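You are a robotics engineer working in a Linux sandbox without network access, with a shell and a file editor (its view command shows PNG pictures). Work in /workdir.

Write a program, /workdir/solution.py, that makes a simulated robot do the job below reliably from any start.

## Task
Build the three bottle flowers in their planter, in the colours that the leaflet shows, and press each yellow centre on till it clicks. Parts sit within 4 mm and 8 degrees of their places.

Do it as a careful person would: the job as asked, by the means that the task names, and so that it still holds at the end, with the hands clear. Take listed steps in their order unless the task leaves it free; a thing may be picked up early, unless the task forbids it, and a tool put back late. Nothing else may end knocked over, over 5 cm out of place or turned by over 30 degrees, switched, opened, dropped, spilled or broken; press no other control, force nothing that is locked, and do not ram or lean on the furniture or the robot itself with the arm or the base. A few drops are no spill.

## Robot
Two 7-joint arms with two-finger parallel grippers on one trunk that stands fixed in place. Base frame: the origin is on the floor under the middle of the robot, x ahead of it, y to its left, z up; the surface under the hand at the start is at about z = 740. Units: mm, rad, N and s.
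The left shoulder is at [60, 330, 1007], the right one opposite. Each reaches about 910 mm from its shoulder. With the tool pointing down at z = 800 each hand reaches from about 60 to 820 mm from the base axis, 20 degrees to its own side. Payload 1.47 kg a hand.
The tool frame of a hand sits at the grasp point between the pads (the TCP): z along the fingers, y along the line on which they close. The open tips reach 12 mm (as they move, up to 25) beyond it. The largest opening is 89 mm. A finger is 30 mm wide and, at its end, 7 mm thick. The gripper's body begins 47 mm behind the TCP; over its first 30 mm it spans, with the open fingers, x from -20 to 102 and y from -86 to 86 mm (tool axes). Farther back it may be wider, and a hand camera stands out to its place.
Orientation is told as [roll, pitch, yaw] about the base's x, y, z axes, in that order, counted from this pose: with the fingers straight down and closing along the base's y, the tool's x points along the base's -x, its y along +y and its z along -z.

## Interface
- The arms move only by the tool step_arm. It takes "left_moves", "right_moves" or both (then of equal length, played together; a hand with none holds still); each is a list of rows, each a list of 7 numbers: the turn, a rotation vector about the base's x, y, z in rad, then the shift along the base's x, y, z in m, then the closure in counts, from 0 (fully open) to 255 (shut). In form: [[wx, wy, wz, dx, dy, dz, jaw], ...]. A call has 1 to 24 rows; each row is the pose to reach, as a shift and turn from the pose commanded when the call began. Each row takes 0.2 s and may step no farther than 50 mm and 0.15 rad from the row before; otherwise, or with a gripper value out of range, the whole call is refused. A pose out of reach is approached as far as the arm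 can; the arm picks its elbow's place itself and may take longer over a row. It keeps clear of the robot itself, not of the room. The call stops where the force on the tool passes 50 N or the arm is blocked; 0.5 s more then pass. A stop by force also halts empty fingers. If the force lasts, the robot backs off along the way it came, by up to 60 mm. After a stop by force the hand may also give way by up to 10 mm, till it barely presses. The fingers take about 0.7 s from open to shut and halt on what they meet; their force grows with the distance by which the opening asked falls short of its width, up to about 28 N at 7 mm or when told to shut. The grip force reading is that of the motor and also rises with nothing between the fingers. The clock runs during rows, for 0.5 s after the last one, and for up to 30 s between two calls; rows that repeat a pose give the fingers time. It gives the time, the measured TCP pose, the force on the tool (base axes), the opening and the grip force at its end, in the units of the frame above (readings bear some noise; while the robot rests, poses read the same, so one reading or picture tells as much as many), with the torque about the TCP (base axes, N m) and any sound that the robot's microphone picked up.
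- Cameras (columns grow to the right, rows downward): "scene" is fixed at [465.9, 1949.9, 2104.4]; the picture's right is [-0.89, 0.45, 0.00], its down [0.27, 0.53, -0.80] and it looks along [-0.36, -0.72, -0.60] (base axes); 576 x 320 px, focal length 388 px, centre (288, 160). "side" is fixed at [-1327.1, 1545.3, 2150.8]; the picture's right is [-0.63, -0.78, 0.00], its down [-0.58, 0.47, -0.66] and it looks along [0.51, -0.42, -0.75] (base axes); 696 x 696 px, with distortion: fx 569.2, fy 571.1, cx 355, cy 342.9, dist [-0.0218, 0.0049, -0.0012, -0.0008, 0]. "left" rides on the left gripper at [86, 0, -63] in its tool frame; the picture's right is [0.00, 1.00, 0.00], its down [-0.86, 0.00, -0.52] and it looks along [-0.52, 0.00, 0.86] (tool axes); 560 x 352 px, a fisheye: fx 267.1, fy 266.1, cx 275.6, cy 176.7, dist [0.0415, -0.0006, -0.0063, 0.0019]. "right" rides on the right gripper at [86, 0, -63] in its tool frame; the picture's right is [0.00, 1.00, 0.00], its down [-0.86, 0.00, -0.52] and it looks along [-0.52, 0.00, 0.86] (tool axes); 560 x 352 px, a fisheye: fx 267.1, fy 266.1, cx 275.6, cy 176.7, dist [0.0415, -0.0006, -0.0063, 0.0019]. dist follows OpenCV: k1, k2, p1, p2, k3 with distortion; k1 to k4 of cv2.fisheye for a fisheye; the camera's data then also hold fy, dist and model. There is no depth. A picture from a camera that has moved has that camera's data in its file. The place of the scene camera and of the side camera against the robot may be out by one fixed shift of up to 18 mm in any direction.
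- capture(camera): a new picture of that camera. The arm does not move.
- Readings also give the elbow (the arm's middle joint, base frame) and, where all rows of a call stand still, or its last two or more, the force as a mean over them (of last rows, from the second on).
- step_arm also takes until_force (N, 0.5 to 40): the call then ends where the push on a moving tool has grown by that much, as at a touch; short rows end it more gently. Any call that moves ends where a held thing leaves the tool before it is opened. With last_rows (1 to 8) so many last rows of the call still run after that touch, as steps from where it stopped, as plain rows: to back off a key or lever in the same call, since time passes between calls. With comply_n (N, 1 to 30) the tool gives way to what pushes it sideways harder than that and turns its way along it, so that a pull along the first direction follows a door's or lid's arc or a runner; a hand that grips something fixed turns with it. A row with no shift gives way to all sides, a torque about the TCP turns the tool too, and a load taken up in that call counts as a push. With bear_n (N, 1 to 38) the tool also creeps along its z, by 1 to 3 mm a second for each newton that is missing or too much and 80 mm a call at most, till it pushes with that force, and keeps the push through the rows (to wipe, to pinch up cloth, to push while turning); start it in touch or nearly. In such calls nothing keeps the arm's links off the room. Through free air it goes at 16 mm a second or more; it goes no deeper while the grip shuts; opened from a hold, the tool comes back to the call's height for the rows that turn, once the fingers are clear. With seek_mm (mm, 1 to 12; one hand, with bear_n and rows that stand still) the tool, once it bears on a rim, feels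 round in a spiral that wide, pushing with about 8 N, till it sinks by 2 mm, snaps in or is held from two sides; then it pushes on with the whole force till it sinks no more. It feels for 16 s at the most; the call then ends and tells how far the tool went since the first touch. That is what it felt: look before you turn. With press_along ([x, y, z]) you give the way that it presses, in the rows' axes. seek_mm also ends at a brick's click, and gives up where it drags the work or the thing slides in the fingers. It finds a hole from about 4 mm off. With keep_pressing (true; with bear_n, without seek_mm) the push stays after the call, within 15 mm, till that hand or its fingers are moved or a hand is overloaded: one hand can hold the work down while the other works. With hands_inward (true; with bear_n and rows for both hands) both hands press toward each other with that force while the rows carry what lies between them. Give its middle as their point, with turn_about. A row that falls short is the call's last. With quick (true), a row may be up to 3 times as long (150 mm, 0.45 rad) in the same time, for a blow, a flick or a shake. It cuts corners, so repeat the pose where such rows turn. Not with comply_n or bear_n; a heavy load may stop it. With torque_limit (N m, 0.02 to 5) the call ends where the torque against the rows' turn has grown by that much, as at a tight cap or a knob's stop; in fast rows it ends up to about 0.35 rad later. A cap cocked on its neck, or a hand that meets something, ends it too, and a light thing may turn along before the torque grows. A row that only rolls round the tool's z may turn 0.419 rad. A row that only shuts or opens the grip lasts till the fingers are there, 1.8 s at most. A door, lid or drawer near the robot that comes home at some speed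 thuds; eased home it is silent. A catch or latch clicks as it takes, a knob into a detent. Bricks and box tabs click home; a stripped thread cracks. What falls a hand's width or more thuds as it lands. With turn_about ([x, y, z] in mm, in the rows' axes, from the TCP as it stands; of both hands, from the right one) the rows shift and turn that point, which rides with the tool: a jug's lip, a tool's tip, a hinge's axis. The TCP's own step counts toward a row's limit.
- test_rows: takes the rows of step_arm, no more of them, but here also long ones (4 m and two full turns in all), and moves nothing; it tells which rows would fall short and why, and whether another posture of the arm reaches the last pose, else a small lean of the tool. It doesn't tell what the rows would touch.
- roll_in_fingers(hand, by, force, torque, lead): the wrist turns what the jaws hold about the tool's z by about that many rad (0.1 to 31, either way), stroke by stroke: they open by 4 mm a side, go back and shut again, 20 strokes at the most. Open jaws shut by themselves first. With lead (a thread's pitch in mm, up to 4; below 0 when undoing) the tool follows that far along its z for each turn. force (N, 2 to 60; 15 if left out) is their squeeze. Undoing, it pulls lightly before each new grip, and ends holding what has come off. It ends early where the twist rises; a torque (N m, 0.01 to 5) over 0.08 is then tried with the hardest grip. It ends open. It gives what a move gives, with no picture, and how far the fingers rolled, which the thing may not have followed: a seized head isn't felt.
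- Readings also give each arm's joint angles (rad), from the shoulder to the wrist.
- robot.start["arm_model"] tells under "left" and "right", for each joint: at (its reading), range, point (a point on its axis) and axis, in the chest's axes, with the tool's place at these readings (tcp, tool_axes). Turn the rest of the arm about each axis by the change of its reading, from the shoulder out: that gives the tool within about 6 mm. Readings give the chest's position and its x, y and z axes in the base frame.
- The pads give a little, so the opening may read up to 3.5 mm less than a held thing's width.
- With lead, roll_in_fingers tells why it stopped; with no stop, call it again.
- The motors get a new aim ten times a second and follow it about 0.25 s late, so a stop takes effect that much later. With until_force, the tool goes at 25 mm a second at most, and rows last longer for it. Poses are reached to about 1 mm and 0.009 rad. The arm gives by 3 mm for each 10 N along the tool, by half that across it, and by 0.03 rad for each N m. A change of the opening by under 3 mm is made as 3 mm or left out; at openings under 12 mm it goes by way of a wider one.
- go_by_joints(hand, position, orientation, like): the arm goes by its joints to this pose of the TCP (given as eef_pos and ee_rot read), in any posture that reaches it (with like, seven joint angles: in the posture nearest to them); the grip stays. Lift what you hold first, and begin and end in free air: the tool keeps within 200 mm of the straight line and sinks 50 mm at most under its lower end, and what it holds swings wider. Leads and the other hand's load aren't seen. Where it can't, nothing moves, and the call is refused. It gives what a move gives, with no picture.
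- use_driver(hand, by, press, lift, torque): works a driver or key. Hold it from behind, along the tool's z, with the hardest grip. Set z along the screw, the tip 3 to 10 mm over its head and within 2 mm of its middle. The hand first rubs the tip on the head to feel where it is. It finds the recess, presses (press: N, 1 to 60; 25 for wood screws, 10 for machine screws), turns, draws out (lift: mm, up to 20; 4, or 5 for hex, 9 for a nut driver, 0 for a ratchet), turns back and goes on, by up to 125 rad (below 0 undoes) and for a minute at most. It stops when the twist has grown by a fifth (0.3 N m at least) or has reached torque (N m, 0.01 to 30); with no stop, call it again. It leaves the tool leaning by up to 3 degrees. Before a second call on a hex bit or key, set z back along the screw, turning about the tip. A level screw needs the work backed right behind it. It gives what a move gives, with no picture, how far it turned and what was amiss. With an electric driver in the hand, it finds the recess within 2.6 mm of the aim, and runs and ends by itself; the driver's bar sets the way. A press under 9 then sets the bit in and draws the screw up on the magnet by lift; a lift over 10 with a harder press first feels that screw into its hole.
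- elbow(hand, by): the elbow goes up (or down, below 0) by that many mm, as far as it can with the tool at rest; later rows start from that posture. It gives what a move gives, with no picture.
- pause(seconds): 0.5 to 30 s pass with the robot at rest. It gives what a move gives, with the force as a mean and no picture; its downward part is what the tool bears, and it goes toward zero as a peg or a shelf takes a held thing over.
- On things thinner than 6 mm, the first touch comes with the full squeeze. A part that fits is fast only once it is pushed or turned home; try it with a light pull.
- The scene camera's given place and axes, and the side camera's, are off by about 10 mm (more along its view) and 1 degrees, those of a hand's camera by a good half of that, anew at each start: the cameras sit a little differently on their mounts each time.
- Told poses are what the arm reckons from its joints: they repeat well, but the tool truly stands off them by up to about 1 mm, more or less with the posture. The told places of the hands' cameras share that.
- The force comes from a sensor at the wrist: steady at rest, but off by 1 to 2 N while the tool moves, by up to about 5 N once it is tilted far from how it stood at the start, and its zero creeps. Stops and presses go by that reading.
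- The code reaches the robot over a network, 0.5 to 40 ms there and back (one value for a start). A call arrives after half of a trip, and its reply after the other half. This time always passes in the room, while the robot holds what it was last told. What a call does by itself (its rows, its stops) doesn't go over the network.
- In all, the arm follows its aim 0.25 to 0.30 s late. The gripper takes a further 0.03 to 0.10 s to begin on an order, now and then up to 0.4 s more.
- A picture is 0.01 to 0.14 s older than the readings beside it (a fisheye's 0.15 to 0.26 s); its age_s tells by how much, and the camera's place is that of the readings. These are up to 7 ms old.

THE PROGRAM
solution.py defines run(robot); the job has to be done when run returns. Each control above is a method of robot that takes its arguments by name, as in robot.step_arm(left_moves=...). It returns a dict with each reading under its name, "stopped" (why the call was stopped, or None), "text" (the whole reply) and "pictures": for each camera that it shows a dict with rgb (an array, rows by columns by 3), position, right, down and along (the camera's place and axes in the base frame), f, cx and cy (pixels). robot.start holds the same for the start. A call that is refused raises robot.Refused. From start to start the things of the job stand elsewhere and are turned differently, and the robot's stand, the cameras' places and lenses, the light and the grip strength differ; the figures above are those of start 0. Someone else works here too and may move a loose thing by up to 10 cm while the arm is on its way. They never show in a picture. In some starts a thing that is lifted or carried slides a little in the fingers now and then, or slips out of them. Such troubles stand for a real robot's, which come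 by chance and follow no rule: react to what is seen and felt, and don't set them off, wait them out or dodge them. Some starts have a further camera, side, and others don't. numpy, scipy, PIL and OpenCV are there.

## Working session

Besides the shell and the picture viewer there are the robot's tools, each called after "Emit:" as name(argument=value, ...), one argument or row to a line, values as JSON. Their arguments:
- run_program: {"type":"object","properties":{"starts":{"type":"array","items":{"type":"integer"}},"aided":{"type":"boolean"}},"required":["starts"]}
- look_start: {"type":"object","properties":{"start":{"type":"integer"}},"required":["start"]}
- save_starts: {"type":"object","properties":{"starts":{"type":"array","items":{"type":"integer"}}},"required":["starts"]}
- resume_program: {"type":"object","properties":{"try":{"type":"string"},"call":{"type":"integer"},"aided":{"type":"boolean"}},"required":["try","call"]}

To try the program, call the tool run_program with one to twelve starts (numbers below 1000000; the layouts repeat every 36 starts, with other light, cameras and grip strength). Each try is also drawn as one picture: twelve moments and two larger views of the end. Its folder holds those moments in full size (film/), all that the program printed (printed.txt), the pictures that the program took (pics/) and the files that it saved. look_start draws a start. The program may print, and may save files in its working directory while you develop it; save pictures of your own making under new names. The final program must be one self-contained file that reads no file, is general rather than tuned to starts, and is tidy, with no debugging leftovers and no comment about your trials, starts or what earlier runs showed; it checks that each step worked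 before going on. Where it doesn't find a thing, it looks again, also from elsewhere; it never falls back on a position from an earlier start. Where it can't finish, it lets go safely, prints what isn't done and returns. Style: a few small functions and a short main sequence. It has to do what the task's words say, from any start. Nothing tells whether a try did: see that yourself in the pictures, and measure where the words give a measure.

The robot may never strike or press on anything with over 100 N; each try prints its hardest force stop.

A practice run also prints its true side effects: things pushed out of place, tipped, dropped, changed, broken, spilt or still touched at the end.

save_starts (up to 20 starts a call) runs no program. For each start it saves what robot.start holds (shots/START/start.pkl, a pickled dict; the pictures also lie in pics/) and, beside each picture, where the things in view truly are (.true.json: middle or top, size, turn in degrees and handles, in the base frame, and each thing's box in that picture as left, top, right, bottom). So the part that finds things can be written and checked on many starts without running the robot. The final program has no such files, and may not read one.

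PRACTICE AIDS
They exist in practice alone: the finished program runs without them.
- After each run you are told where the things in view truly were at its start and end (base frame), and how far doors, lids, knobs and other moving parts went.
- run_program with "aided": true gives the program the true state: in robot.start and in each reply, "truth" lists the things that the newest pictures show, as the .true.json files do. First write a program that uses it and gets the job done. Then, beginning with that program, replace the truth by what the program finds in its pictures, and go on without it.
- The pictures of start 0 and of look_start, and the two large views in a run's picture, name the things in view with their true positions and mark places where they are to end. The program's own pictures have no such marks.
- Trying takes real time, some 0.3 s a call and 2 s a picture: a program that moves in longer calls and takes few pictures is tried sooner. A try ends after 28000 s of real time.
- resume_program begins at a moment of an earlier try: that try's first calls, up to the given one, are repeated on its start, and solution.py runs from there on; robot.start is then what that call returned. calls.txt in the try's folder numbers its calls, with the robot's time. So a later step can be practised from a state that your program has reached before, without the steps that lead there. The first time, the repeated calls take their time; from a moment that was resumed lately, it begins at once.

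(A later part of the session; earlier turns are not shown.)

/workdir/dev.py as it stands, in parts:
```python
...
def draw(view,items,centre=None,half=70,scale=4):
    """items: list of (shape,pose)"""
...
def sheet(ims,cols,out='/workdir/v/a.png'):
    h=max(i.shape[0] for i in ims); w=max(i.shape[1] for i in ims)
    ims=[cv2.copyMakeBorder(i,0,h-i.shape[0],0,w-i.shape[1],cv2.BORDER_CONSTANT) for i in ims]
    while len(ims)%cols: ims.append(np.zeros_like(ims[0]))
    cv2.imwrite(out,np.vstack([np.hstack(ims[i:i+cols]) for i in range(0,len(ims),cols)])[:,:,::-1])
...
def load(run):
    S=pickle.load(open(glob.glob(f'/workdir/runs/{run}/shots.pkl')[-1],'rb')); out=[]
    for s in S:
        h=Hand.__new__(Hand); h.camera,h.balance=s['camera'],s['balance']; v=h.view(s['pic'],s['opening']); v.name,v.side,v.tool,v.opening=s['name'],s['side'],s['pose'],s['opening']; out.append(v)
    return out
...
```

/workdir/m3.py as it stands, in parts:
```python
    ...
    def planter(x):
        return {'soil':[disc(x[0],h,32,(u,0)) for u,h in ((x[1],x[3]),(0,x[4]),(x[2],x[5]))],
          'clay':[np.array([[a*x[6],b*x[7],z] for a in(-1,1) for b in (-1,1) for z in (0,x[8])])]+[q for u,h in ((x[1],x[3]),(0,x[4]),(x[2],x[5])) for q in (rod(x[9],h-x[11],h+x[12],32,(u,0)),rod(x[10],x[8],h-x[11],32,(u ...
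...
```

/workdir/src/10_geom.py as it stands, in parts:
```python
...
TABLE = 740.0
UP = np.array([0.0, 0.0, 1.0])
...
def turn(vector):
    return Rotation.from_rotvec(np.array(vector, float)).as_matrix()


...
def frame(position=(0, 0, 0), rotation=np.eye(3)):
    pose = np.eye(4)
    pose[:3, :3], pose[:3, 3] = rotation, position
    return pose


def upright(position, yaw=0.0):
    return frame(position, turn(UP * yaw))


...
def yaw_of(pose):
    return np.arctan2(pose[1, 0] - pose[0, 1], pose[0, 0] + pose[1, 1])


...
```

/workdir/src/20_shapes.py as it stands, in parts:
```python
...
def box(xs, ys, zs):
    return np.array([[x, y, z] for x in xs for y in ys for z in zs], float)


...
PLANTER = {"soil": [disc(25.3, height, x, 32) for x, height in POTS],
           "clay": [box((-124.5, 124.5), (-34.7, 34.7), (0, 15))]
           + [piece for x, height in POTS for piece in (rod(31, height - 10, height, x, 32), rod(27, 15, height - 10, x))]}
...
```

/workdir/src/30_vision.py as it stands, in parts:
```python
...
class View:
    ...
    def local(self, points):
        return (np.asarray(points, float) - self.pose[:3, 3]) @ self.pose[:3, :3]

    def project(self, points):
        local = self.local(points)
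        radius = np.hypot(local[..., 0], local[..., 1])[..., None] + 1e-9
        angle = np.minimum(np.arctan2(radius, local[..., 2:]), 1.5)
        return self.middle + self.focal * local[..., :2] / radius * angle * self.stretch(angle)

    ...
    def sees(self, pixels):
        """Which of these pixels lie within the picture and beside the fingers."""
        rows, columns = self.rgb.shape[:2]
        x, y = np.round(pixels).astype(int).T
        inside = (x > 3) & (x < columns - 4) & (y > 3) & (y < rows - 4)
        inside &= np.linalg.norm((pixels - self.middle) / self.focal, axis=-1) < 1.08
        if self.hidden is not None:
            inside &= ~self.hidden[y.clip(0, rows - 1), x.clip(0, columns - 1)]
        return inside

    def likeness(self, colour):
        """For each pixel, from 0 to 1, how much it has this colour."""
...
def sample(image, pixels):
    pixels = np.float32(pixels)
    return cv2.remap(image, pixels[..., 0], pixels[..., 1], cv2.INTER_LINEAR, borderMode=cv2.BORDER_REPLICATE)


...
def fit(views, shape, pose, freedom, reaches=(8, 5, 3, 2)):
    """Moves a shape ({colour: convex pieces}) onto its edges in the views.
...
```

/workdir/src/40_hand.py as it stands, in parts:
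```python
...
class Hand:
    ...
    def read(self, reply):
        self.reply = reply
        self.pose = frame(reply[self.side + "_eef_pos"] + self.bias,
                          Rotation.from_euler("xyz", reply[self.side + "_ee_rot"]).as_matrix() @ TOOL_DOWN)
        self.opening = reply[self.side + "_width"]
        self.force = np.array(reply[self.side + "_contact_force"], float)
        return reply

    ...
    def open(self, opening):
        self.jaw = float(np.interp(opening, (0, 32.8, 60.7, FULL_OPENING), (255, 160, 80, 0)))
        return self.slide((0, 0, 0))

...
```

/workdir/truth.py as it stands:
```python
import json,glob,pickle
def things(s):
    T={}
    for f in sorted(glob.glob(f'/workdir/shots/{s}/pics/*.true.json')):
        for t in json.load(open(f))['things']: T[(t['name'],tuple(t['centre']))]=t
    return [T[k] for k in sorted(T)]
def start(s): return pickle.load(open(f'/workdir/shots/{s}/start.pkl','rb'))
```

Emit:
run_program(
  starts=[3,4,5,6,7,8,9,10,11,12,13,14],
)

```text
start 3: the program ran to its end; ended at 50 s after 35 calls; force stops 0; side effects: none; picture: runs/010_start3/film.png
truly, at the start (base frame, mm): plaster planter middle [600.0, 4.0, 780.0], turned -85.0 degrees; flower stem middle [469.0, -413.0, 826.0], turned -94.0 degrees; leaf sleeve middle [468.0, -330.0, 787.0], turned -94.0 degrees; large petal ring middle [763.0, 468.0, 749.0], turned 7.0 degrees; small petal ring middle [481.0, 177.0, 758.0], turned 95.0 degrees; flower stem middle [554.0, -419.0, 826.0], turned -94.0 degrees; leaf sleeve middle [560.0, -337.0, 787.0], turned -94.0 degrees; large petal ring middle [610.0, 528.0, 749.0], turned -67.0 degrees; small petal ring middle [724.0, -96.0, 749.0], turned -111.0 degrees; flower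 stem middle [639.0, -425.0, 826.0], turned -94.0 degrees; leaf sleeve middle [652.0, -343.0, 787.0], turned -94.0 degrees; large petal ring middle [626.0, 360.0, 759.0], turned -111.0 degrees; small petal ring middle [488.0, 324.0, 758.0], turned 100.0 degrees; flower centre middle [472.0, 58.0, 747.0], turned -129.0 degrees; flower centre middle [443.0, -58.0, 747.0], turned -178.0 degrees; flower centre middle [700.0, -213.0, 756.0], turned 106.0 degrees
truly, at the end (base frame, mm): plaster planter middle [600.0, 4.0, 780.0], turned -85.0 degrees; flower stem middle [469.0, -413.0, 826.0], turned -94.0 degrees; leaf sleeve middle [468.0, -330.0, 787.0], turned -94.0 degrees; large petal ring middle [763.0, 468.0, 749.0], turned 7.0 degrees; small petal ring middle [481.0, 177.0, 758.0], turned 95.0 degrees; flower stem middle [554.0, -419.0, 826.0], turned -94.0 degrees; leaf sleeve middle [560.0, -337.0, 787.0], turned -94.0 degrees; large petal ring middle [610.0, 528.0, 749.0], turned -67.0 degrees; small petal ring middle [724.0, -96.0, 749.0], turned -111.0 degrees; flower stem middle [639.0, -425.0, 826.0], turned -94.0 degrees; leaf sleeve middle [652.0, -343.0, 787.0], turned -94.0 degrees; large petal ring middle [626.0, 360.0, 759.0], turned -111.0 degrees; small petal ring middle [488.0, 324.0, 758.0], turned 100.0 degrees; flower centre middle [472.0, 58.0, 747.0], turned -129.0 degrees; flower centre middle [443.0, -58.0, 747.0], turned -178.0 degrees; flower centre middle [700.0, -213.0, 756.0], turned 106.0 degrees
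real 70.90579175949097

start 4: the program ran to its end; ended at 49 s after 35 calls; force stops 0; side effects: none; picture: runs/010_start4/film.png
truly, at the start (base frame, mm): plaster planter middle [669.0, -24.0, 780.0], turned -82.0 degrees; flower stem middle [528.0, -411.0, 826.0], turned -93.0 degrees; leaf sleeve middle [525.0, -329.0, 787.0], turned -93.0 degrees; large petal ring middle [843.0, 294.0, 749.0], turned -29.0 degrees; small petal ring middle [690.0, 234.0, 758.0], turned -66.0 degrees; flower stem middle [613.0, -415.0, 826.0], turned -93.0 degrees; leaf sleeve middle [617.0, -333.0, 787.0], turned -93.0 degrees; large petal ring middle [482.0, 349.0, 751.0], turned -39.0 degrees; small petal ring middle [676.0, 472.0, 749.0], turned 162.0 degrees; flower stem middle [698.0, -419.0, 826.0], turned -93.0 degrees; leaf sleeve middle [709.0, -337.0, 787.0], turned -93.0 degrees; large petal ring middle [587.0, 234.0, 759.0], turned -10.0 degrees; small petal ring middle [534.0, 73.0, 749.0], turned 125.0 degrees; flower centre middle [680.0, -493.0, 747.0], turned 57.0 degrees; flower centre middle [657.0, -336.0, 756.0], turned -62.0 degrees; flower centre middle [570.0, -551.0, 747.0], turned 11.0 degrees
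truly, at the end (base frame, mm): plaster planter middle [669.0, -24.0, 780.0], turned -82.0 degrees; flower stem middle [528.0, -411.0, 826.0], turned -93.0 degrees; leaf sleeve middle [525.0, -329.0, 787.0], turned -93.0 degrees; large petal ring middle [843.0, 294.0, 749.0], turned -29.0 degrees; small petal ring middle [690.0, 234.0, 758.0], turned -66.0 degrees; flower stem middle [613.0, -415.0, 826.0], turned -93.0 degrees; leaf sleeve middle [617.0, -333.0, 787.0], turned -93.0 degrees; large petal ring middle [482.0, 349.0, 751.0], turned -39.0 degrees; small petal ring middle [676.0, 472.0, 749.0], turned 162.0 degrees; flower stem middle [698.0, -419.0, 826.0], turned -93.0 degrees; leaf sleeve middle [709.0, -337.0, 787.0], turned -93.0 degrees; large petal ring middle [587.0, 234.0, 759.0], turned -10.0 degrees; small petal ring middle [534.0, 73.0, 749.0], turned 125.0 degrees; flower centre middle [680.0, -493.0, 747.0], turned 57.0 degrees; flower centre middle [657.0, -336.0, 756.0], turned -62.0 degrees; flower centre middle [570.0, -551.0, 747.0], turned 11.0 degrees
real 74.08420658111572

start 5: the program ran to its end; ended at 50 s after 35 calls; force stops 0; side effects: none; picture: runs/010_start5/film.png
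truly, at the start (base frame, mm): plaster planter middle [549.0, -74.0, 780.0], turned -90.0 degrees; flower stem middle [442.0, -458.0, 826.0], turned -96.0 degrees; leaf sleeve middle [443.0, -375.0, 787.0], turned -96.0 degrees; large petal ring middle [674.0, 329.0, 758.0], turned 101.0 degrees; small petal ring middle [395.0, -86.0, 749.0], turned 30.0 degrees; flower stem middle [526.0, -466.0, 826.0], turned -96.0 degrees; leaf sleeve middle [534.0, -384.0, 787.0], turned -96.0 degrees; large petal ring middle [504.0, 376.0, 752.0], turned -36.0 degrees; small petal ring middle [718.0, 212.0, 750.0], turned 0.0 degrees; flower stem middle [611.0, -474.0, 826.0], turned -96.0 degrees; leaf sleeve middle [626.0, -393.0, 787.0], turned -96.0 degrees; large petal ring middle [404.0, 94.0, 751.0], turned 179.0 degrees; small petal ring middle [642.0, 88.0, 758.0], turned -6.0 degrees; flower centre middle [680.0, -152.0, 747.0], turned -6.0 degrees; flower centre middle [437.0, 3.0, 747.0], turned -141.0 degrees; flower centre middle [559.0, -302.0, 756.0], turned 82.0 degrees
truly, at the end (base frame, mm): plaster planter middle [549.0, -74.0, 780.0], turned -90.0 degrees; flower stem middle [442.0, -458.0, 826.0], turned -96.0 degrees; leaf sleeve middle [443.0, -375.0, 787.0], turned -96.0 degrees; large petal ring middle [674.0, 329.0, 758.0], turned 101.0 degrees; small petal ring middle [395.0, -86.0, 749.0], turned 30.0 degrees; flower stem middle [526.0, -466.0, 826.0], turned -96.0 degrees; leaf sleeve middle [534.0, -384.0, 787.0], turned -96.0 degrees; large petal ring middle [504.0, 376.0, 752.0], turned -36.0 degrees; small petal ring middle [718.0, 212.0, 750.0], turned 0.0 degrees; flower stem middle [611.0, -474.0, 826.0], turned -96.0 degrees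; leaf sleeve middle [626.0, -393.0, 787.0], turned -96.0 degrees; large petal ring middle [404.0, 94.0, 751.0], turned 179.0 degrees; small petal ring middle [642.0, 88.0, 758.0], turned -6.0 degrees; flower centre middle [680.0, -152.0, 747.0], turned -6.0 degrees; flower centre middle [437.0, 3.0, 747.0], turned -141.0 degrees; flower centre middle [559.0, -302.0, 756.0], turned 82.0 degrees
real 65.80535984039307

start 6: the program ran to its end; ended at 50 s after 35 calls; force stops 0; side effects: none; picture: runs/010_start6/film.png
truly, at the start (base frame, mm): plaster planter middle [616.0, -4.0, 780.0], turned -80.0 degrees; flower stem middle [534.0, -400.0, 826.0], turned -92.0 degrees; leaf sleeve middle [529.0, -318.0, 787.0], turned -92.0 degrees; large petal ring middle [813.0, 372.0, 749.0], turned -174.0 degrees; small petal ring middle [557.0, 352.0, 758.0], turned 12.0 degrees; flower stem middle [619.0, -403.0, 826.0], turned -92.0 degrees; leaf sleeve middle [621.0, -321.0, 787.0], turned -92.0 degrees; large petal ring middle [481.0, 530.0, 749.0], turned -94.0 degrees; small petal ring middle [559.0, 256.0, 758.0], turned -28.0 degrees; flower stem middle [704.0, -405.0, 826.0], turned -92.0 degrees; leaf sleeve middle [713.0, -323.0, 787.0], turned -92.0 degrees; large petal ring middle [476.0, 103.0, 749.0], turned 66.0 degrees; small petal ring middle [729.0, 130.0, 749.0], turned -165.0 degrees; flower centre middle [637.0, -185.0, 756.0], turned 144.0 degrees; flower centre middle [747.0, -64.0, 747.0], turned -80.0 degrees; flower centre middle [683.0, -235.0, 756.0], turned -114.0 degrees
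truly, at the end (base frame, mm): plaster planter middle [616.0, -4.0, 780.0], turned -80.0 degrees; flower stem middle [534.0, -400.0, 826.0], turned -92.0 degrees; leaf sleeve middle [529.0, -318.0, 787.0], turned -92.0 degrees; large petal ring middle [813.0, 372.0, 749.0], turned -174.0 degrees; small petal ring middle [557.0, 352.0, 758.0], turned 12.0 degrees; flower stem middle [619.0, -403.0, 826.0], turned -92.0 degrees; leaf sleeve middle [621.0, -321.0, 787.0], turned -92.0 degrees; large petal ring middle [481.0, 530.0, 749.0], turned -94.0 degrees; small petal ring middle [559.0, 256.0, 758.0], turned -28.0 degrees; flower stem middle [704.0, -405.0, 826.0], turned -92.0 degrees; leaf sleeve middle [713.0, -323.0, 787.0], turned -92.0 degrees; large petal ring middle [476.0, 103.0, 749.0], turned 66.0 degrees; small petal ring middle [729.0, 130.0, 749.0], turned -165.0 degrees; flower centre middle [637.0, -185.0, 756.0], turned 144.0 degrees; flower centre middle [747.0, -64.0, 747.0], turned -80.0 degrees; flower centre middle [683.0, -235.0, 756.0], turned -114.0 degrees
real 75.33842921257019

start 7: the program ran to its end; ended at 50 s after 35 calls; force stops 0; side effects: none; picture: runs/010_start7/film.png
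truly, at the start (base frame, mm): plaster planter middle [651.0, 40.0, 780.0], turned -102.0 degrees; flower stem middle [583.0, -355.0, 826.0], turned -84.0 degrees; leaf sleeve middle [567.0, -274.0, 787.0], turned -84.0 degrees; large petal ring middle [669.0, 391.0, 758.0], turned -88.0 degrees; small petal ring middle [616.0, 230.0, 758.0], turned 113.0 degrees; flower stem middle [667.0, -346.0, 826.0], turned -84.0 degrees; leaf sleeve middle [659.0, -265.0, 787.0], turned -84.0 degrees; large petal ring middle [489.0, 425.0, 755.0], turned 123.0 degrees; small petal ring middle [770.0, 302.0, 758.0], turned -105.0 degrees; flower stem middle [752.0, -337.0, 826.0], turned -84.0 degrees; leaf sleeve middle [750.0, -255.0, 787.0], turned -84.0 degrees; large petal ring middle [740.0, 580.0, 749.0], turned 157.0 degrees; small petal ring middle [480.0, 129.0, 749.0], turned -169.0 degrees; flower centre middle [490.0, -22.0, 747.0], turned 114.0 degrees; flower centre middle [540.0, 24.0, 747.0], turned -95.0 degrees; flower centre middle [488.0, -246.0, 747.0], turned 48.0 degrees
truly, at the end (base frame, mm): plaster planter middle [651.0, 40.0, 780.0], turned -102.0 degrees; flower stem middle [583.0, -355.0, 826.0], turned -84.0 degrees; leaf sleeve middle [567.0, -274.0, 787.0], turned -84.0 degrees; large petal ring middle [669.0, 391.0, 758.0], turned -88.0 degrees; small petal ring middle [616.0, 230.0, 758.0], turned 113.0 degrees; flower stem middle [667.0, -346.0, 826.0], turned -84.0 degrees; leaf sleeve middle [659.0, -265.0, 787.0], turned -84.0 degrees; large petal ring middle [489.0, 425.0, 755.0], turned 123.0 degrees; small petal ring middle [770.0, 302.0, 758.0], turned -105.0 degrees; flower stem middle [752.0, -337.0, 826.0], turned -84.0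 degrees; leaf sleeve middle [750.0, -255.0, 787.0], turned -84.0 degrees; large petal ring middle [740.0, 580.0, 749.0], turned 157.0 degrees; small petal ring middle [480.0, 129.0, 749.0], turned -169.0 degrees; flower centre middle [490.0, -22.0, 747.0], turned 114.0 degrees; flower centre middle [540.0, 24.0, 747.0], turned -95.0 degrees; flower centre middle [488.0, -246.0, 747.0], turned 48.0 degrees
real 69.25770711898804

start 8: the program ran to its end; ended at 51 s after 35 calls; force stops 0; side effects: none; picture: runs/010_start8/film.png
truly, at the start (base frame, mm): plaster planter middle [489.0, -102.0, 780.0], turned -85.0 degrees; flower stem middle [405.0, -495.0, 826.0], turned -90.0 degrees; leaf sleeve middle [398.0, -413.0, 787.0], turned -90.0 degrees; large petal ring middle [691.0, 221.0, 749.0], turned -43.0 degrees; small petal ring middle [508.0, 347.0, 749.0], turned 24.0 degrees; flower stem middle [490.0, -495.0, 826.0], turned -90.0 degrees; leaf sleeve middle [490.0, -413.0, 787.0], turned -90.0 degrees; large petal ring middle [313.0, 256.0, 750.0], turned 31.0 degrees; small petal ring middle [597.0, -87.0, 749.0], turned -2.0 degrees; flower stem middle [575.0, -495.0, 826.0], turned -90.0 degrees; leaf sleeve middle [582.0, -413.0, 787.0], turned -90.0 degrees; large petal ring middle [483.0, 256.0, 758.0], turned -92.0 degrees; small petal ring middle [478.0, 126.0, 758.0], turned -92.0 degrees; flower centre middle [346.0, -110.0, 747.0], turned -48.0 degrees; flower centre middle [398.0, -604.0, 747.0], turned -88.0 degrees; flower centre middle [784.0, -401.0, 747.0], turned 110.0 degrees
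truly, at the end (base frame, mm): plaster planter middle [489.0, -102.0, 780.0], turned -85.0 degrees; flower stem middle [405.0, -495.0, 826.0], turned -90.0 degrees; leaf sleeve middle [398.0, -413.0, 787.0], turned -90.0 degrees; large petal ring middle [691.0, 221.0, 749.0], turned -43.0 degrees; small petal ring middle [508.0, 347.0, 749.0], turned 24.0 degrees; flower stem middle [490.0, -495.0, 826.0], turned -90.0 degrees; leaf sleeve middle [490.0, -413.0, 787.0], turned -90.0 degrees; large petal ring middle [313.0, 256.0, 750.0], turned 31.0 degrees; small petal ring middle [597.0, -87.0, 749.0], turned -2.0 degrees; flower stem middle [575.0, -495.0, 826.0], turned -90.0 degrees; leaf sleeve middle [582.0, -413.0, 787.0], turned -90.0 degrees; large petal ring middle [483.0, 256.0, 758.0], turned -92.0 degrees; small petal ring middle [478.0, 126.0, 758.0], turned -92.0 degrees; flower centre middle [346.0, -110.0, 747.0], turned -48.0 degrees; flower centre middle [398.0, -604.0, 747.0], turned -88.0 degrees; flower centre middle [784.0, -401.0, 747.0], turned 110.0 degrees
real 58.66851735115051

start 9: the program ran to its end; ended at 50 s after 35 calls; force stops 0; side effects: none; picture: runs/010_start9/film.png
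truly, at the start (base frame, mm): plaster planter middle [535.0, -3.0, 780.0], turned -83.0 degrees; flower stem middle [427.0, -423.0, 826.0], turned -88.0 degrees; leaf sleeve middle [417.0, -341.0, 787.0], turned -88.0 degrees; large petal ring middle [847.0, 285.0, 749.0], turned -20.0 degrees; small petal ring middle [411.0, 232.0, 758.0], turned -23.0 degrees; flower stem middle [512.0, -420.0, 826.0], turned -88.0 degrees; leaf sleeve middle [509.0, -338.0, 787.0], turned -88.0 degrees; large petal ring middle [414.0, 439.0, 758.0], turned 34.0 degrees; small petal ring middle [545.0, 195.0, 758.0], turned -58.0 degrees; flower stem middle [597.0, -416.0, 826.0], turned -88.0 degrees; leaf sleeve middle [600.0, -334.0, 787.0], turned -88.0 degrees; large petal ring middle [529.0, 385.0, 758.0], turned -91.0 degrees; small petal ring middle [431.0, 119.0, 749.0], turned -101.0 degrees; flower centre middle [717.0, -146.0, 747.0], turned -176.0 degrees; flower centre middle [642.0, -19.0, 747.0], turned 96.0 degrees; flower centre middle [775.0, -318.0, 747.0], turned -29.0 degrees
truly, at the end (base frame, mm): plaster planter middle [535.0, -3.0, 780.0], turned -83.0 degrees; flower stem middle [427.0, -423.0, 826.0], turned -88.0 degrees; leaf sleeve middle [417.0, -341.0, 787.0], turned -88.0 degrees; large petal ring middle [847.0, 285.0, 749.0], turned -20.0 degrees; small petal ring middle [411.0, 232.0, 758.0], turned -23.0 degrees; flower stem middle [512.0, -420.0, 826.0], turned -88.0 degrees; leaf sleeve middle [509.0, -338.0, 787.0], turned -88.0 degrees; large petal ring middle [414.0, 439.0, 758.0], turned 34.0 degrees; small petal ring middle [545.0, 195.0, 758.0], turned -58.0 degrees; flower stem middle [597.0, -416.0, 826.0], turned -88.0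 degrees; leaf sleeve middle [600.0, -334.0, 787.0], turned -88.0 degrees; large petal ring middle [529.0, 385.0, 758.0], turned -91.0 degrees; small petal ring middle [431.0, 119.0, 749.0], turned -101.0 degrees; flower centre middle [717.0, -146.0, 747.0], turned -176.0 degrees; flower centre middle [642.0, -19.0, 747.0], turned 96.0 degrees; flower centre middle [775.0, -318.0, 747.0], turned -29.0 degrees
real 73.54598999023438

start 10: the program ran to its end; ended at 50 s after 35 calls; force stops 0; side effects: none; picture: runs/010_start10/film.png
truly, at the start (base frame, mm): plaster planter middle [626.0, -66.0, 780.0], turned -76.0 degrees; flower stem middle [577.0, -472.0, 826.0], turned -88.0 degrees; leaf sleeve middle [567.0, -390.0, 787.0], turned -88.0 degrees; large petal ring middle [847.0, 239.0, 749.0], turned 92.0 degrees; small petal ring middle [534.0, 428.0, 749.0], turned 119.0 degrees; flower stem middle [662.0, -468.0, 826.0], turned -88.0 degrees; leaf sleeve middle [659.0, -386.0, 787.0], turned -88.0 degrees; large petal ring middle [503.0, 311.0, 758.0], turned 76.0 degrees; small petal ring middle [442.0, 221.0, 749.0], turned 71.0 degrees; flower stem middle [747.0, -465.0, 826.0], turned -88.0 degrees; leaf sleeve middle [750.0, -382.0, 787.0], turned -88.0 degrees; large petal ring middle [726.0, 464.0, 749.0], turned 103.0 degrees; small petal ring middle [761.0, 40.0, 749.0], turned 113.0 degrees; flower centre middle [484.0, 11.0, 747.0], turned -135.0 degrees; flower centre middle [741.0, -179.0, 747.0], turned -144.0 degrees; flower centre middle [461.0, -291.0, 747.0], turned -32.0 degrees
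truly, at the end (base frame, mm): plaster planter middle [626.0, -66.0, 780.0], turned -76.0 degrees; flower stem middle [577.0, -472.0, 826.0], turned -88.0 degrees; leaf sleeve middle [567.0, -390.0, 787.0], turned -88.0 degrees; large petal ring middle [847.0, 239.0, 749.0], turned 92.0 degrees; small petal ring middle [534.0, 428.0, 749.0], turned 119.0 degrees; flower stem middle [662.0, -468.0, 826.0], turned -88.0 degrees; leaf sleeve middle [659.0, -386.0, 787.0], turned -88.0 degrees; large petal ring middle [503.0, 311.0, 758.0], turned 76.0 degrees; small petal ring middle [442.0, 221.0, 749.0], turned 71.0 degrees; flower stem middle [747.0, -465.0, 826.0], turned -88.0 degrees; leaf sleeve middle [750.0, -382.0, 787.0], turned -88.0 degrees; large petal ring middle [726.0, 464.0, 749.0], turned 103.0 degrees; small petal ring middle [761.0, 40.0, 749.0], turned 113.0 degrees; flower centre middle [484.0, 11.0, 747.0], turned -135.0 degrees; flower centre middle [741.0, -179.0, 747.0], turned -144.0 degrees; flower centre middle [461.0, -291.0, 747.0], turned -32.0 degrees
real 58.200276374816895

start 11: the program ran to its end; ended at 50 s after 35 calls; force stops 0; side effects: none; picture: runs/010_start11/film.png
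truly, at the start (base frame, mm): plaster planter middle [504.0, -78.0, 780.0], turned -89.0 degrees; flower stem middle [400.0, -499.0, 826.0], turned -89.0 degrees; leaf sleeve middle [391.0, -417.0, 787.0], turned -89.0 degrees; large petal ring middle [376.0, -29.0, 749.0], turned 24.0 degrees; small petal ring middle [621.0, 52.0, 749.0], turned 105.0 degrees; flower stem middle [485.0, -497.0, 826.0], turned -89.0 degrees; leaf sleeve middle [483.0, -415.0, 787.0], turned -89.0 degrees; large petal ring middle [385.0, 332.0, 758.0], turned 108.0 degrees; small petal ring middle [638.0, 353.0, 750.0], turned -171.0 degrees; flower stem middle [570.0, -495.0, 826.0], turned -89.0 degrees; leaf sleeve middle [575.0, -413.0, 787.0], turned -89.0 degrees; large petal ring middle [363.0, 143.0, 758.0], turned -133.0 degrees; small petal ring middle [537.0, 372.0, 749.0], turned 140.0 degrees; flower centre middle [739.0, -407.0, 747.0], turned -174.0 degrees; flower centre middle [401.0, -190.0, 747.0], turned 52.0 degrees; flower centre middle [626.0, -153.0, 747.0], turned -29.0 degrees
truly, at the end (base frame, mm): plaster planter middle [504.0, -78.0, 780.0], turned -89.0 degrees; flower stem middle [400.0, -499.0, 826.0], turned -89.0 degrees; leaf sleeve middle [391.0, -417.0, 787.0], turned -89.0 degrees; large petal ring middle [376.0, -29.0, 749.0], turned 24.0 degrees; small petal ring middle [621.0, 52.0, 749.0], turned 105.0 degrees; flower stem middle [485.0, -497.0, 826.0], turned -89.0 degrees; leaf sleeve middle [483.0, -415.0, 787.0], turned -89.0 degrees; large petal ring middle [385.0, 332.0, 758.0], turned 108.0 degrees; small petal ring middle [638.0, 353.0, 750.0], turned -171.0 degrees; flower stem middle [570.0, -495.0, 826.0], turned -89.0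 degrees; leaf sleeve middle [575.0, -413.0, 787.0], turned -89.0 degrees; large petal ring middle [363.0, 143.0, 758.0], turned -133.0 degrees; small petal ring middle [537.0, 372.0, 749.0], turned 140.0 degrees; flower centre middle [739.0, -407.0, 747.0], turned -174.0 degrees; flower centre middle [401.0, -190.0, 747.0], turned 52.0 degrees; flower centre middle [626.0, -153.0, 747.0], turned -29.0 degrees
real 59.21710157394409

start 12: the program ran to its end; ended at 50 s after 35 calls; force stops 0; side effects: none; picture: runs/010_start12/film.png
truly, at the start (base frame, mm): plaster planter middle [525.0, -114.0, 780.0], turned -100.0 degrees; flower stem middle [411.0, -516.0, 826.0], turned -93.0 degrees; leaf sleeve middle [409.0, -433.0, 787.0], turned -93.0 degrees; large petal ring middle [768.0, 259.0, 749.0], turned 169.0 degrees; small petal ring middle [632.0, 161.0, 749.0], turned 97.0 degrees; flower stem middle [496.0, -520.0, 826.0], turned -93.0 degrees; leaf sleeve middle [500.0, -438.0, 787.0], turned -93.0 degrees; large petal ring middle [353.0, 193.0, 758.0], turned 105.0 degrees; small petal ring middle [563.0, 73.0, 758.0], turned 115.0 degrees; flower stem middle [581.0, -525.0, 826.0], turned -93.0 degrees; leaf sleeve middle [592.0, -444.0, 787.0], turned -93.0 degrees; large petal ring middle [560.0, 385.0, 749.0], turned 145.0 degrees; small petal ring middle [307.0, 91.0, 750.0], turned -124.0 degrees; flower centre middle [337.0, -485.0, 747.0], turned 116.0 degrees; flower centre middle [357.0, -374.0, 753.0], turned -91.0 degrees; flower centre middle [666.0, -18.0, 747.0], turned -14.0 degrees
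truly, at the end (base frame, mm): plaster planter middle [525.0, -114.0, 780.0], turned -100.0 degrees; flower stem middle [411.0, -516.0, 826.0], turned -93.0 degrees; leaf sleeve middle [409.0, -433.0, 787.0], turned -93.0 degrees; large petal ring middle [768.0, 259.0, 749.0], turned 169.0 degrees; small petal ring middle [632.0, 161.0, 749.0], turned 97.0 degrees; flower stem middle [496.0, -520.0, 826.0], turned -93.0 degrees; leaf sleeve middle [500.0, -438.0, 787.0], turned -93.0 degrees; large petal ring middle [353.0, 193.0, 758.0], turned 105.0 degrees; small petal ring middle [563.0, 73.0, 758.0], turned 115.0 degrees; flower stem middle [581.0, -525.0, 826.0], turned -93.0 degrees; leaf sleeve middle [592.0, -444.0, 787.0], turned -93.0 degrees; large petal ring middle [560.0, 385.0, 749.0], turned 145.0 degrees; small petal ring middle [307.0, 91.0, 750.0], turned -124.0 degrees; flower centre middle [337.0, -485.0, 747.0], turned 116.0 degrees; flower centre middle [357.0, -374.0, 753.0], turned -91.0 degrees; flower centre middle [666.0, -18.0, 747.0], turned -14.0 degrees
real 59.74912786483765

start 13: the program ran to its end; ended at 50 s after 35 calls; force stops 0; side effects: none; picture: runs/010_start13/film.png
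truly, at the start (base frame, mm): plaster planter middle [496.0, 51.0, 780.0], turned -96.0 degrees; flower stem middle [405.0, -345.0, 826.0], turned -90.0 degrees; leaf sleeve middle [398.0, -263.0, 787.0], turned -90.0 degrees; large petal ring middle [616.0, 81.0, 749.0], turned -86.0 degrees; small petal ring middle [325.0, 144.0, 749.0], turned 104.0 degrees; flower stem middle [490.0, -345.0, 826.0], turned -90.0 degrees; leaf sleeve middle [490.0, -263.0, 787.0], turned -90.0 degrees; large petal ring middle [368.0, 498.0, 751.0], turned -8.0 degrees; small petal ring middle [412.0, 327.0, 758.0], turned -80.0 degrees; flower stem middle [575.0, -345.0, 826.0], turned -90.0 degrees; leaf sleeve middle [582.0, -263.0, 787.0], turned -90.0 degrees; large petal ring middle [549.0, 309.0, 758.0], turned -53.0 degrees; small petal ring middle [518.0, 514.0, 749.0], turned 93.0 degrees; flower centre middle [637.0, -142.0, 753.0], turned -37.0 degrees; flower centre middle [627.0, -73.0, 747.0], turned 121.0 degrees; flower centre middle [452.0, -435.0, 747.0], turned -134.0 degrees
truly, at the end (base frame, mm): plaster planter middle [496.0, 51.0, 780.0], turned -96.0 degrees; flower stem middle [405.0, -345.0, 826.0], turned -90.0 degrees; leaf sleeve middle [398.0, -263.0, 787.0], turned -90.0 degrees; large petal ring middle [616.0, 81.0, 749.0], turned -86.0 degrees; small petal ring middle [325.0, 144.0, 749.0], turned 104.0 degrees; flower stem middle [490.0, -345.0, 826.0], turned -90.0 degrees; leaf sleeve middle [490.0, -263.0, 787.0], turned -90.0 degrees; large petal ring middle [368.0, 498.0, 751.0], turned -8.0 degrees; small petal ring middle [412.0, 327.0, 758.0], turned -80.0 degrees; flower stem middle [575.0, -345.0, 826.0], turned -90.0 degrees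; leaf sleeve middle [582.0, -263.0, 787.0], turned -90.0 degrees; large petal ring middle [549.0, 309.0, 758.0], turned -53.0 degrees; small petal ring middle [518.0, 514.0, 749.0], turned 93.0 degrees; flower centre middle [637.0, -142.0, 753.0], turned -37.0 degrees; flower centre middle [627.0, -73.0, 747.0], turned 121.0 degrees; flower centre middle [452.0, -435.0, 747.0], turned -134.0 degrees
real 75.42368149757385

start 14: the program ran to its end; ended at 49 s after 35 calls; force stops 0; side effects: none; picture: runs/010_start14/film.png
truly, at the start (base frame, mm): plaster planter middle [486.0, 30.0, 780.0], turned -85.0 degrees; flower stem middle [423.0, -338.0, 826.0], turned -90.0 degrees; leaf sleeve middle [416.0, -256.0, 787.0], turned -90.0 degrees; large petal ring middle [689.0, 551.0, 749.0], turned 75.0 degrees; small petal ring middle [329.0, 170.0, 749.0], turned 84.0 degrees; flower stem middle [508.0, -338.0, 826.0], turned -90.0 degrees; leaf sleeve middle [508.0, -256.0, 787.0], turned -90.0 degrees; large petal ring middle [341.0, 328.0, 755.0], turned -64.0 degrees; small petal ring middle [443.0, 519.0, 749.0], turned -177.0 degrees; flower stem middle [593.0, -338.0, 826.0], turned -90.0 degrees; leaf sleeve middle [600.0, -256.0, 787.0], turned -90.0 degrees; large petal ring middle [490.0, 422.0, 758.0], turned -90.0 degrees; small petal ring middle [632.0, 114.0, 749.0], turned 63.0 degrees; flower centre middle [384.0, 62.0, 747.0], turned 11.0 degrees; flower centre middle [408.0, -68.0, 747.0], turned -65.0 degrees; flower centre middle [542.0, -424.0, 747.0], turned 13.0 degrees
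truly, at the end (base frame, mm): plaster planter middle [486.0, 30.0, 780.0], turned -85.0 degrees; flower stem middle [423.0, -338.0, 826.0], turned -90.0 degrees; leaf sleeve middle [416.0, -256.0, 787.0], turned -90.0 degrees; large petal ring middle [689.0, 551.0, 749.0], turned 75.0 degrees; small petal ring middle [329.0, 170.0, 749.0], turned 84.0 degrees; flower stem middle [508.0, -338.0, 826.0], turned -90.0 degrees; leaf sleeve middle [508.0, -256.0, 787.0], turned -90.0 degrees; large petal ring middle [341.0, 328.0, 755.0], turned -64.0 degrees; small petal ring middle [443.0, 519.0, 749.0], turned -177.0 degrees; flower stem middle [593.0, -338.0, 826.0], turned -90.0 degrees; leaf sleeve middle [600.0, -256.0, 787.0], turned -90.0 degrees; large petal ring middle [490.0, 422.0, 758.0], turned -90.0 degrees; small petal ring middle [632.0, 114.0, 749.0], turned 63.0 degrees; flower centre middle [384.0, 62.0, 747.0], turned 11.0 degrees; flower centre middle [408.0, -68.0, 747.0], turned -65.0 degrees; flower centre middle [542.0, -424.0, 747.0], turned 13.0 degrees
real 68.6015555858612
```

```bash
cd /workdir; cat > t.py <<'E'
from dev import *
import truth,time
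GRID=np.stack(np.meshgrid(np.arange(150,1020,2.5),np.arange(-720,780,2.5),indexing='ij'),-1)
def plan(views,height):
    pts=np.concatenate([GRID,np.full(GRID.shape[:2]+(1,),height)],-1); tot=0;n=0
    for v in views:
        px=v.project(pts); seen=v.sees(px.reshape(-1,2)).reshape(GRID.shape[:2])
        tot=tot+sample(v.rgb,px)*seen[...,None]; n=n+seen
    return tot/np.maximum(n,1)[...,None],n
ims=[]
for s in (3,4,8,10,12,14):
    V=load(f'010_start{s}'); t=time.time(); im,n=plan(V,753); print(time.time()-t)
    ims.append(np.uint8(np.clip(im,0,255))[::-1,::-1].copy())
sheet(ims,2)
E
python3 t.py
```

```text
0.6293306350708008
0.540153980255127
0.5424022674560547
0.5374352931976318
0.5339541435241699
0.5424516201019287
```

View /workdir/v/a.png

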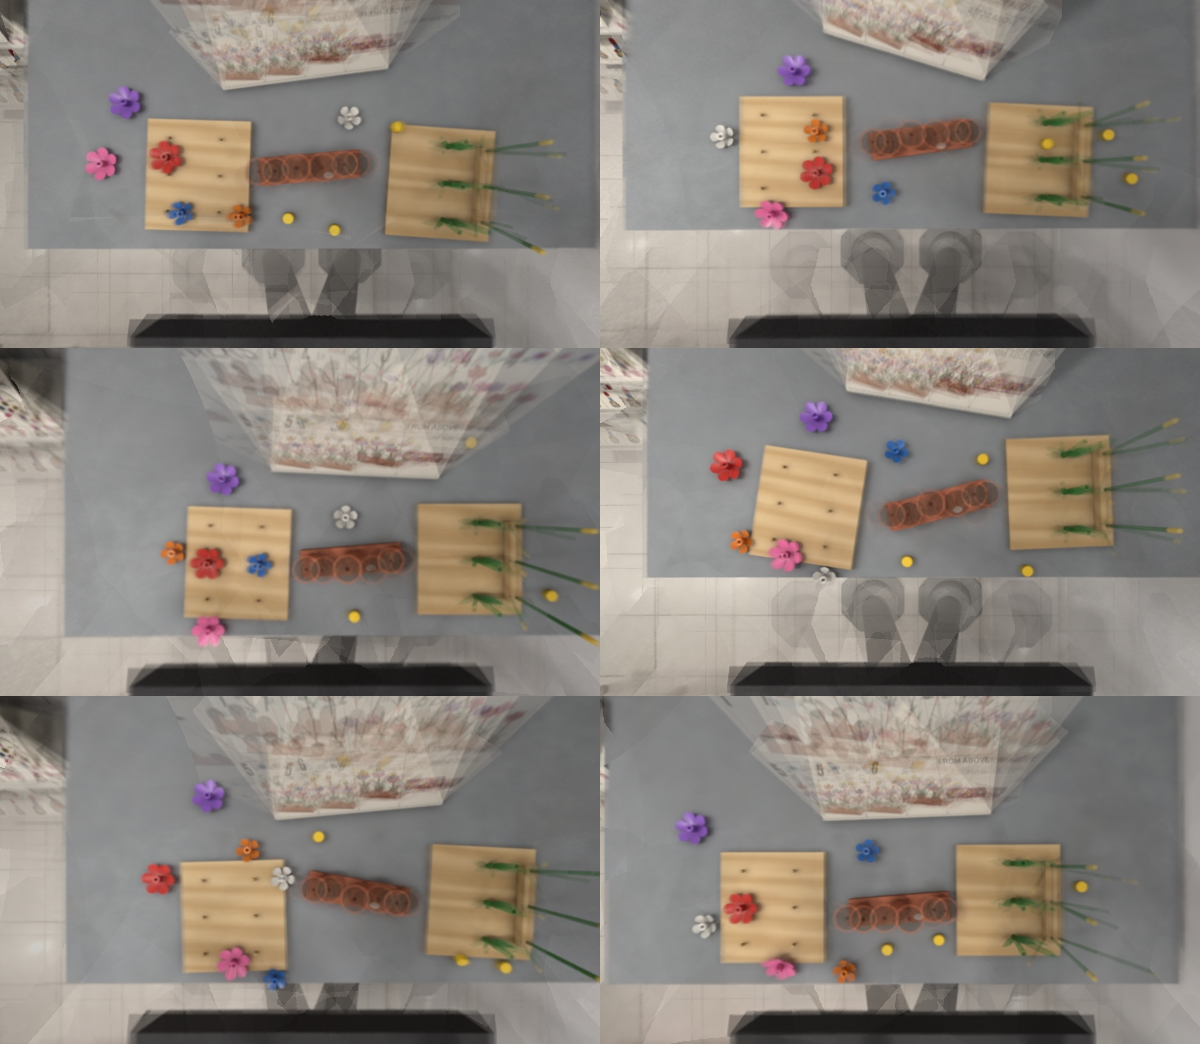

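```bash
cd /workdir; cat > t.py <<'E'
from dev import *
import truth,time
GRID=np.stack(np.meshgrid(np.arange(150,1020,2.5),np.arange(-720,780,2.5),indexing='ij'),-1)
def plan(views,height,colours):
    pts=np.concatenate([GRID,np.full(GRID.shape[:2]+(1,),height)],-1); tot=0;n=0
    for v in views:
        px=v.project(pts); seen=v.sees(px.reshape(-1,2)).reshape(GRID.shape[:2])
        tot=tot+np.stack([sample(v.likeness(c),px) for c in colours],-1)*seen[...,None]; n=n+seen
    return tot/np.maximum(n,1)[...,None],n
ims=[]
for s in (3,4,8,10,12,14):
    V=load(f'010_start{s}'); im,n=plan(V,753,['white','wood','clay'])
    ims.append(np.uint8(np.clip(im*255,0,255))[::-1,::-1].copy())
sheet(ims,2)
E
python3 t.py
```

```text
(no output)
```

View /workdir/v/a.png

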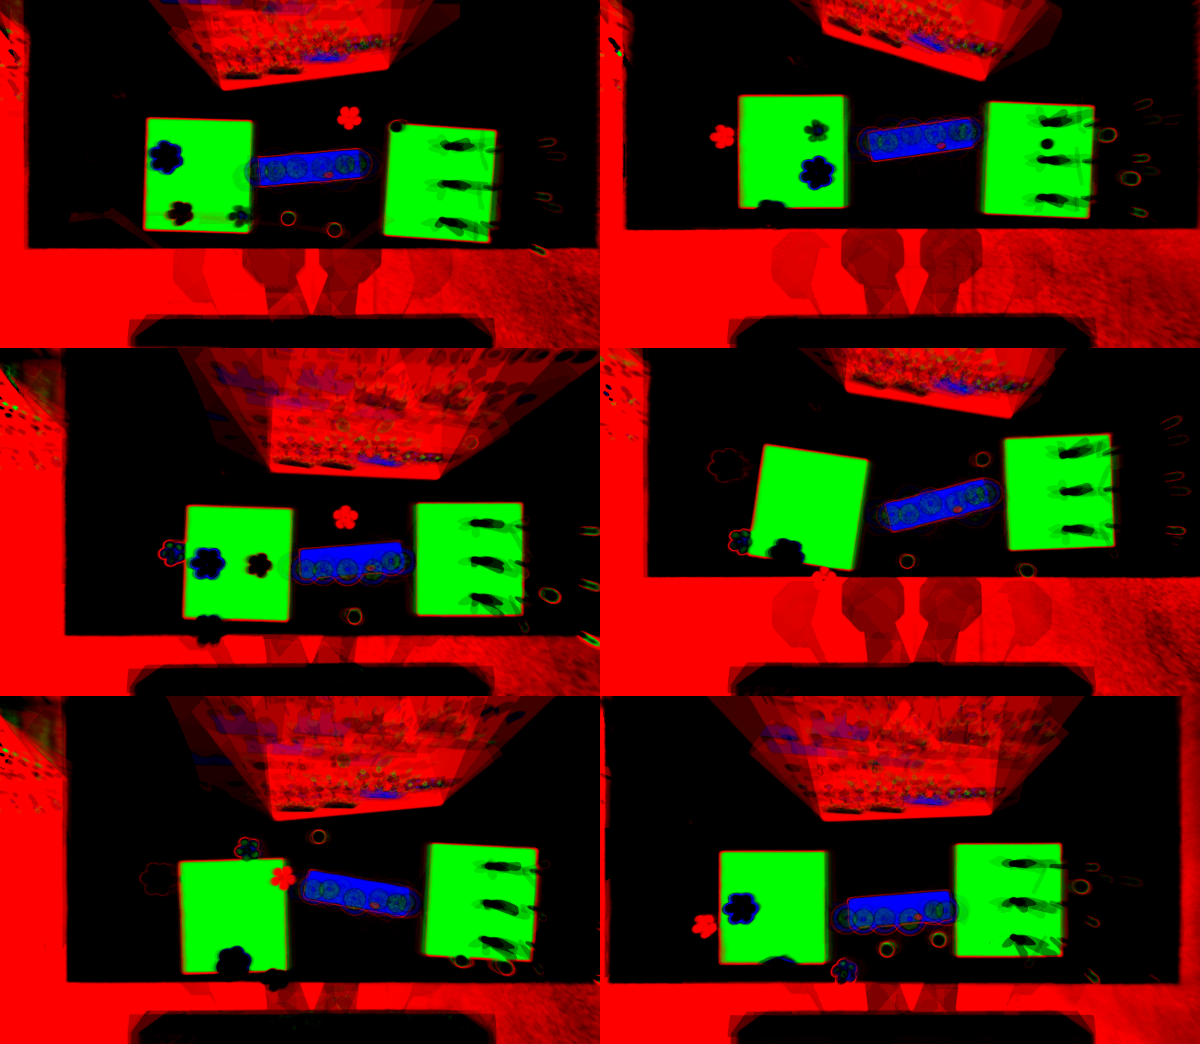

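```bash
cd /workdir; cat >> src/20_shapes.py <<'E'
SHEET = turn([0, 0.56, 0])  # the leaflet's frame lies in the middle of its foot, with x toward its back
LEAFLET = {"white": [box((0,), (-210, 210), (0, 297)) @ SHEET.T]}
E
cat > src/50_find.py <<'E'
# ---------------------------------------------------------------- finding things

CELL = 2.5
GRID = np.stack(np.meshgrid(np.arange(150, 1050, CELL), np.arange(-760, 780, CELL), indexing="ij"), -1)


def plan_map(views, colour, height):
    """How far the views agree that each cell of the grid has this colour at this height."""
    total, count = np.zeros(GRID.shape[:2], np.float32), np.zeros(GRID.shape[:2], np.float32)
    for view in views:
        if height not in view.maps:
            view.maps[height] = np.float32(view.project(np.insert(GRID, 2, height, axis=2)))
        seen = view.sees(view.maps[height])
        total += sample(view.likeness(colour), view.maps[height]) * seen
        count += seen
    return total / (count + 0.3)


def spots(score, radius, count):
    """The places of the best round patches in a map."""
    inner, outer = (cv2.GaussianBlur(score, (0, 0), radius * k / CELL) for k in (0.5, 1.2))
    score, size = inner - outer, 2 * int(radius / CELL) + 1
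    rows, columns = np.nonzero((score == cv2.dilate(score, np.ones((size, size), np.uint8))) & (score > 0.04))
    return GRID[rows, columns][np.argsort(-score[rows, columns])[:count]]


def oblong(score, depth, length, yaws, allowed=True):
    """The pose on the table of the best oblong patch in a map; it is `length` long along its own y."""
    along = np.linspace(-0.45, 0.45, 8)
    score, best = cv2.GaussianBlur(score, (0, 0), 1.5), (-np.inf, None)
    for yaw in yaws:
        kernel = np.zeros((2 * int(length / 2 / CELL) + 15,) * 2, np.float32)
        for side in (-1, 1):
            for gap, weight in ((-6, 1), (6, -1)):
                marks = np.vstack([box((side * (depth / 2 + gap),), along * length, (0,)),
                                   box(along * depth, (side * (length / 2 + gap),), (0,))]) @ turn(UP * yaw).T
                np.add.at(kernel, tuple(np.int32(np.round(marks[:, :2] / CELL)).T + len(kernel) // 2), weight)
        match = cv2.filter2D(score, -1, kernel) * allowed
        if match.max() > best[0]:
            best = match.max(), upright([*GRID[np.unravel_index(match.argmax(), match.shape)], TABLE], yaw)
    return best[1]


def best_views(views, point, count=4):
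    seeing = [view for view in views if view.sees(view.project(point + box((-15, 15), (-15, 15), (0,)))).all()]
    return sorted(seeing, key=lambda view: np.linalg.norm(view.local(point)))[:count]


def settle(views, shape, starts, freedom, enough=0.8, reaches=(10, 6, 4, 2.5, 2)):
    """The best of the fits from these starts, the likeliest of which come first."""
    best = starts[0], 0.0
    for start in starts:
        result = fit(views, shape, start, freedom, reaches)
        if result[1] > best[1] + 0.02:
            best = result
        if best[1] > enough:
            break
    return best


def find_planter(views):
    guess = oblong(plan_map(views, "clay", TABLE + 13), 70, 250, np.arange(0, np.pi, 0.1))
    starts = [guess @ upright((0, 0, 0), yaw) for yaw in (-np.pi / 2, np.pi / 2)]
    return settle(best_views(views, guess[:3, 3], 6), PLANTER, starts, (15, 15, 2, 0, 0, 0.1), 1)


def find_leaflet(views, planter):
    behind = (GRID[..., 0] > planter[0, 3]) & (abs(GRID[..., 1] - planter[1, 3]) < 300)
    guess = oblong(plan_map(views, "white", TABLE + 3), 20, 420, np.arange(-0.6, 0.6, 0.04), behind)
    return fit(views, LEAFLET, guess @ frame((-10, 0, 0)), (15, 15, 0, 0, 0, 0.05), (10, 6, 4, 2))
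E
python3 - <<'E'
t=open('/workdir/src/30_vision.py').read()
t=t.replace("x, y = np.round(pixels).astype(int).T","x, y = np.moveaxis(np.round(pixels).astype(int), -1, 0)")
open('/workdir/src/30_vision.py','w').write(t)
E
cat > t.py <<'E'
from dev import *
import truth,time
ims=[];LF={}
for s in range(15):
    V=load(f'0[01][09]_start{s}'); t=time.time(); P,sh=find_planter(V); T=[x for x in truth.things(s) if 'planter' in x['name']][0]; t1=time.time()
    L,sl=find_leaflet(V,P); LF[s]=L
    print(s,P[:3,3]-T['centre']+[0,0,40],'%.1f %.2f'%(np.degrees(yaw_of(P))-T['yaw'],sh),'leaflet',L[:3,3]-P[:3,3],'%.1f %.2f'%(np.degrees(yaw_of(L)),sl),'%.1f %.1f'%(t1-t,time.time()-t1))
    if s<9: ims.append(draw(V[2+7*(s%2)],[(LEAFLET,L),(PLANTER,P)],scale=1))
sheet(ims,3); pickle.dump(LF,open('lf.pkl','wb'))
E
python3 t.py
```

```text
0 [0.29 1.57 2.4 ] -0.4 0.96 leaflet [202.7  -26.54  -2.4 ] 2.0 0.56 2.6 1.8
1 [0.21 0.22 0.75] -0.1 0.86 leaflet [219.9    7.91  -0.75] -7.5 0.36 2.3 1.5
2 [-1.13 -0.69  1.99] -0.4 0.96 leaflet [202.1    2.7   -1.99] 1.5 0.66 2.2 1.4
3 [-0.44 -0.03  2.28] -0.1 0.96 leaflet [226.36  11.98  -2.28] 7.4 0.66 2.2 1.4
4 [ 0.65 -0.69 -2.2 ] 0.1 0.93 leaflet [213.09  41.13   2.2 ] -17.0 0.74 2.2 1.3
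5 [ 0.44 -2.66 -0.44] -0.1 0.97 leaflet [199.35   0.38   0.44] 0.7 0.58 2.1 1.3
6 [2.39 0.08 0.95] 0.5 0.88 leaflet [217.58 -18.01  -0.95] -1.4 0.63 2.2 1.4
7 [ 0.01 -0.85  0.61] -0.2 0.98 leaflet [223.78  37.45  -0.61] -10.1 0.63 2.3 1.4
8 [0.06 1.41 1.33] -0.5 0.91 leaflet [213.84  -7.24  -1.33] -2.5 0.52 2.1 1.5
9 [ 0.18 -1.98  1.62] -0.3 0.94 leaflet [227.6    7.73  -1.62] 2.7 0.47 2.4 1.4
10 [-1.44  0.31  0.37] 0.5 0.92 leaflet [258.85  20.57  -0.37] -9.7 0.40 2.3 1.6
11 [-2.61  0.81  1.25] 0.4 0.93 leaflet [202.96 -69.54  -1.25] 6.9 0.39 2.5 1.6
12 [ 1.06 -1.39  0.3 ] -0.3 0.95 leaflet [204.43  -0.49  -0.3 ] 5.4 0.54 2.5 1.6
13 [1.27 1.93 0.44] -0.1 0.93 leaflet [230.36  14.28  -0.44] -12.1 0.57 2.3 1.6
14 [-0.32  0.02  1.24] -0.3 0.93 leaflet [231.93 -16.15  -1.24] 2.3 0.58 2.6 1.7
```

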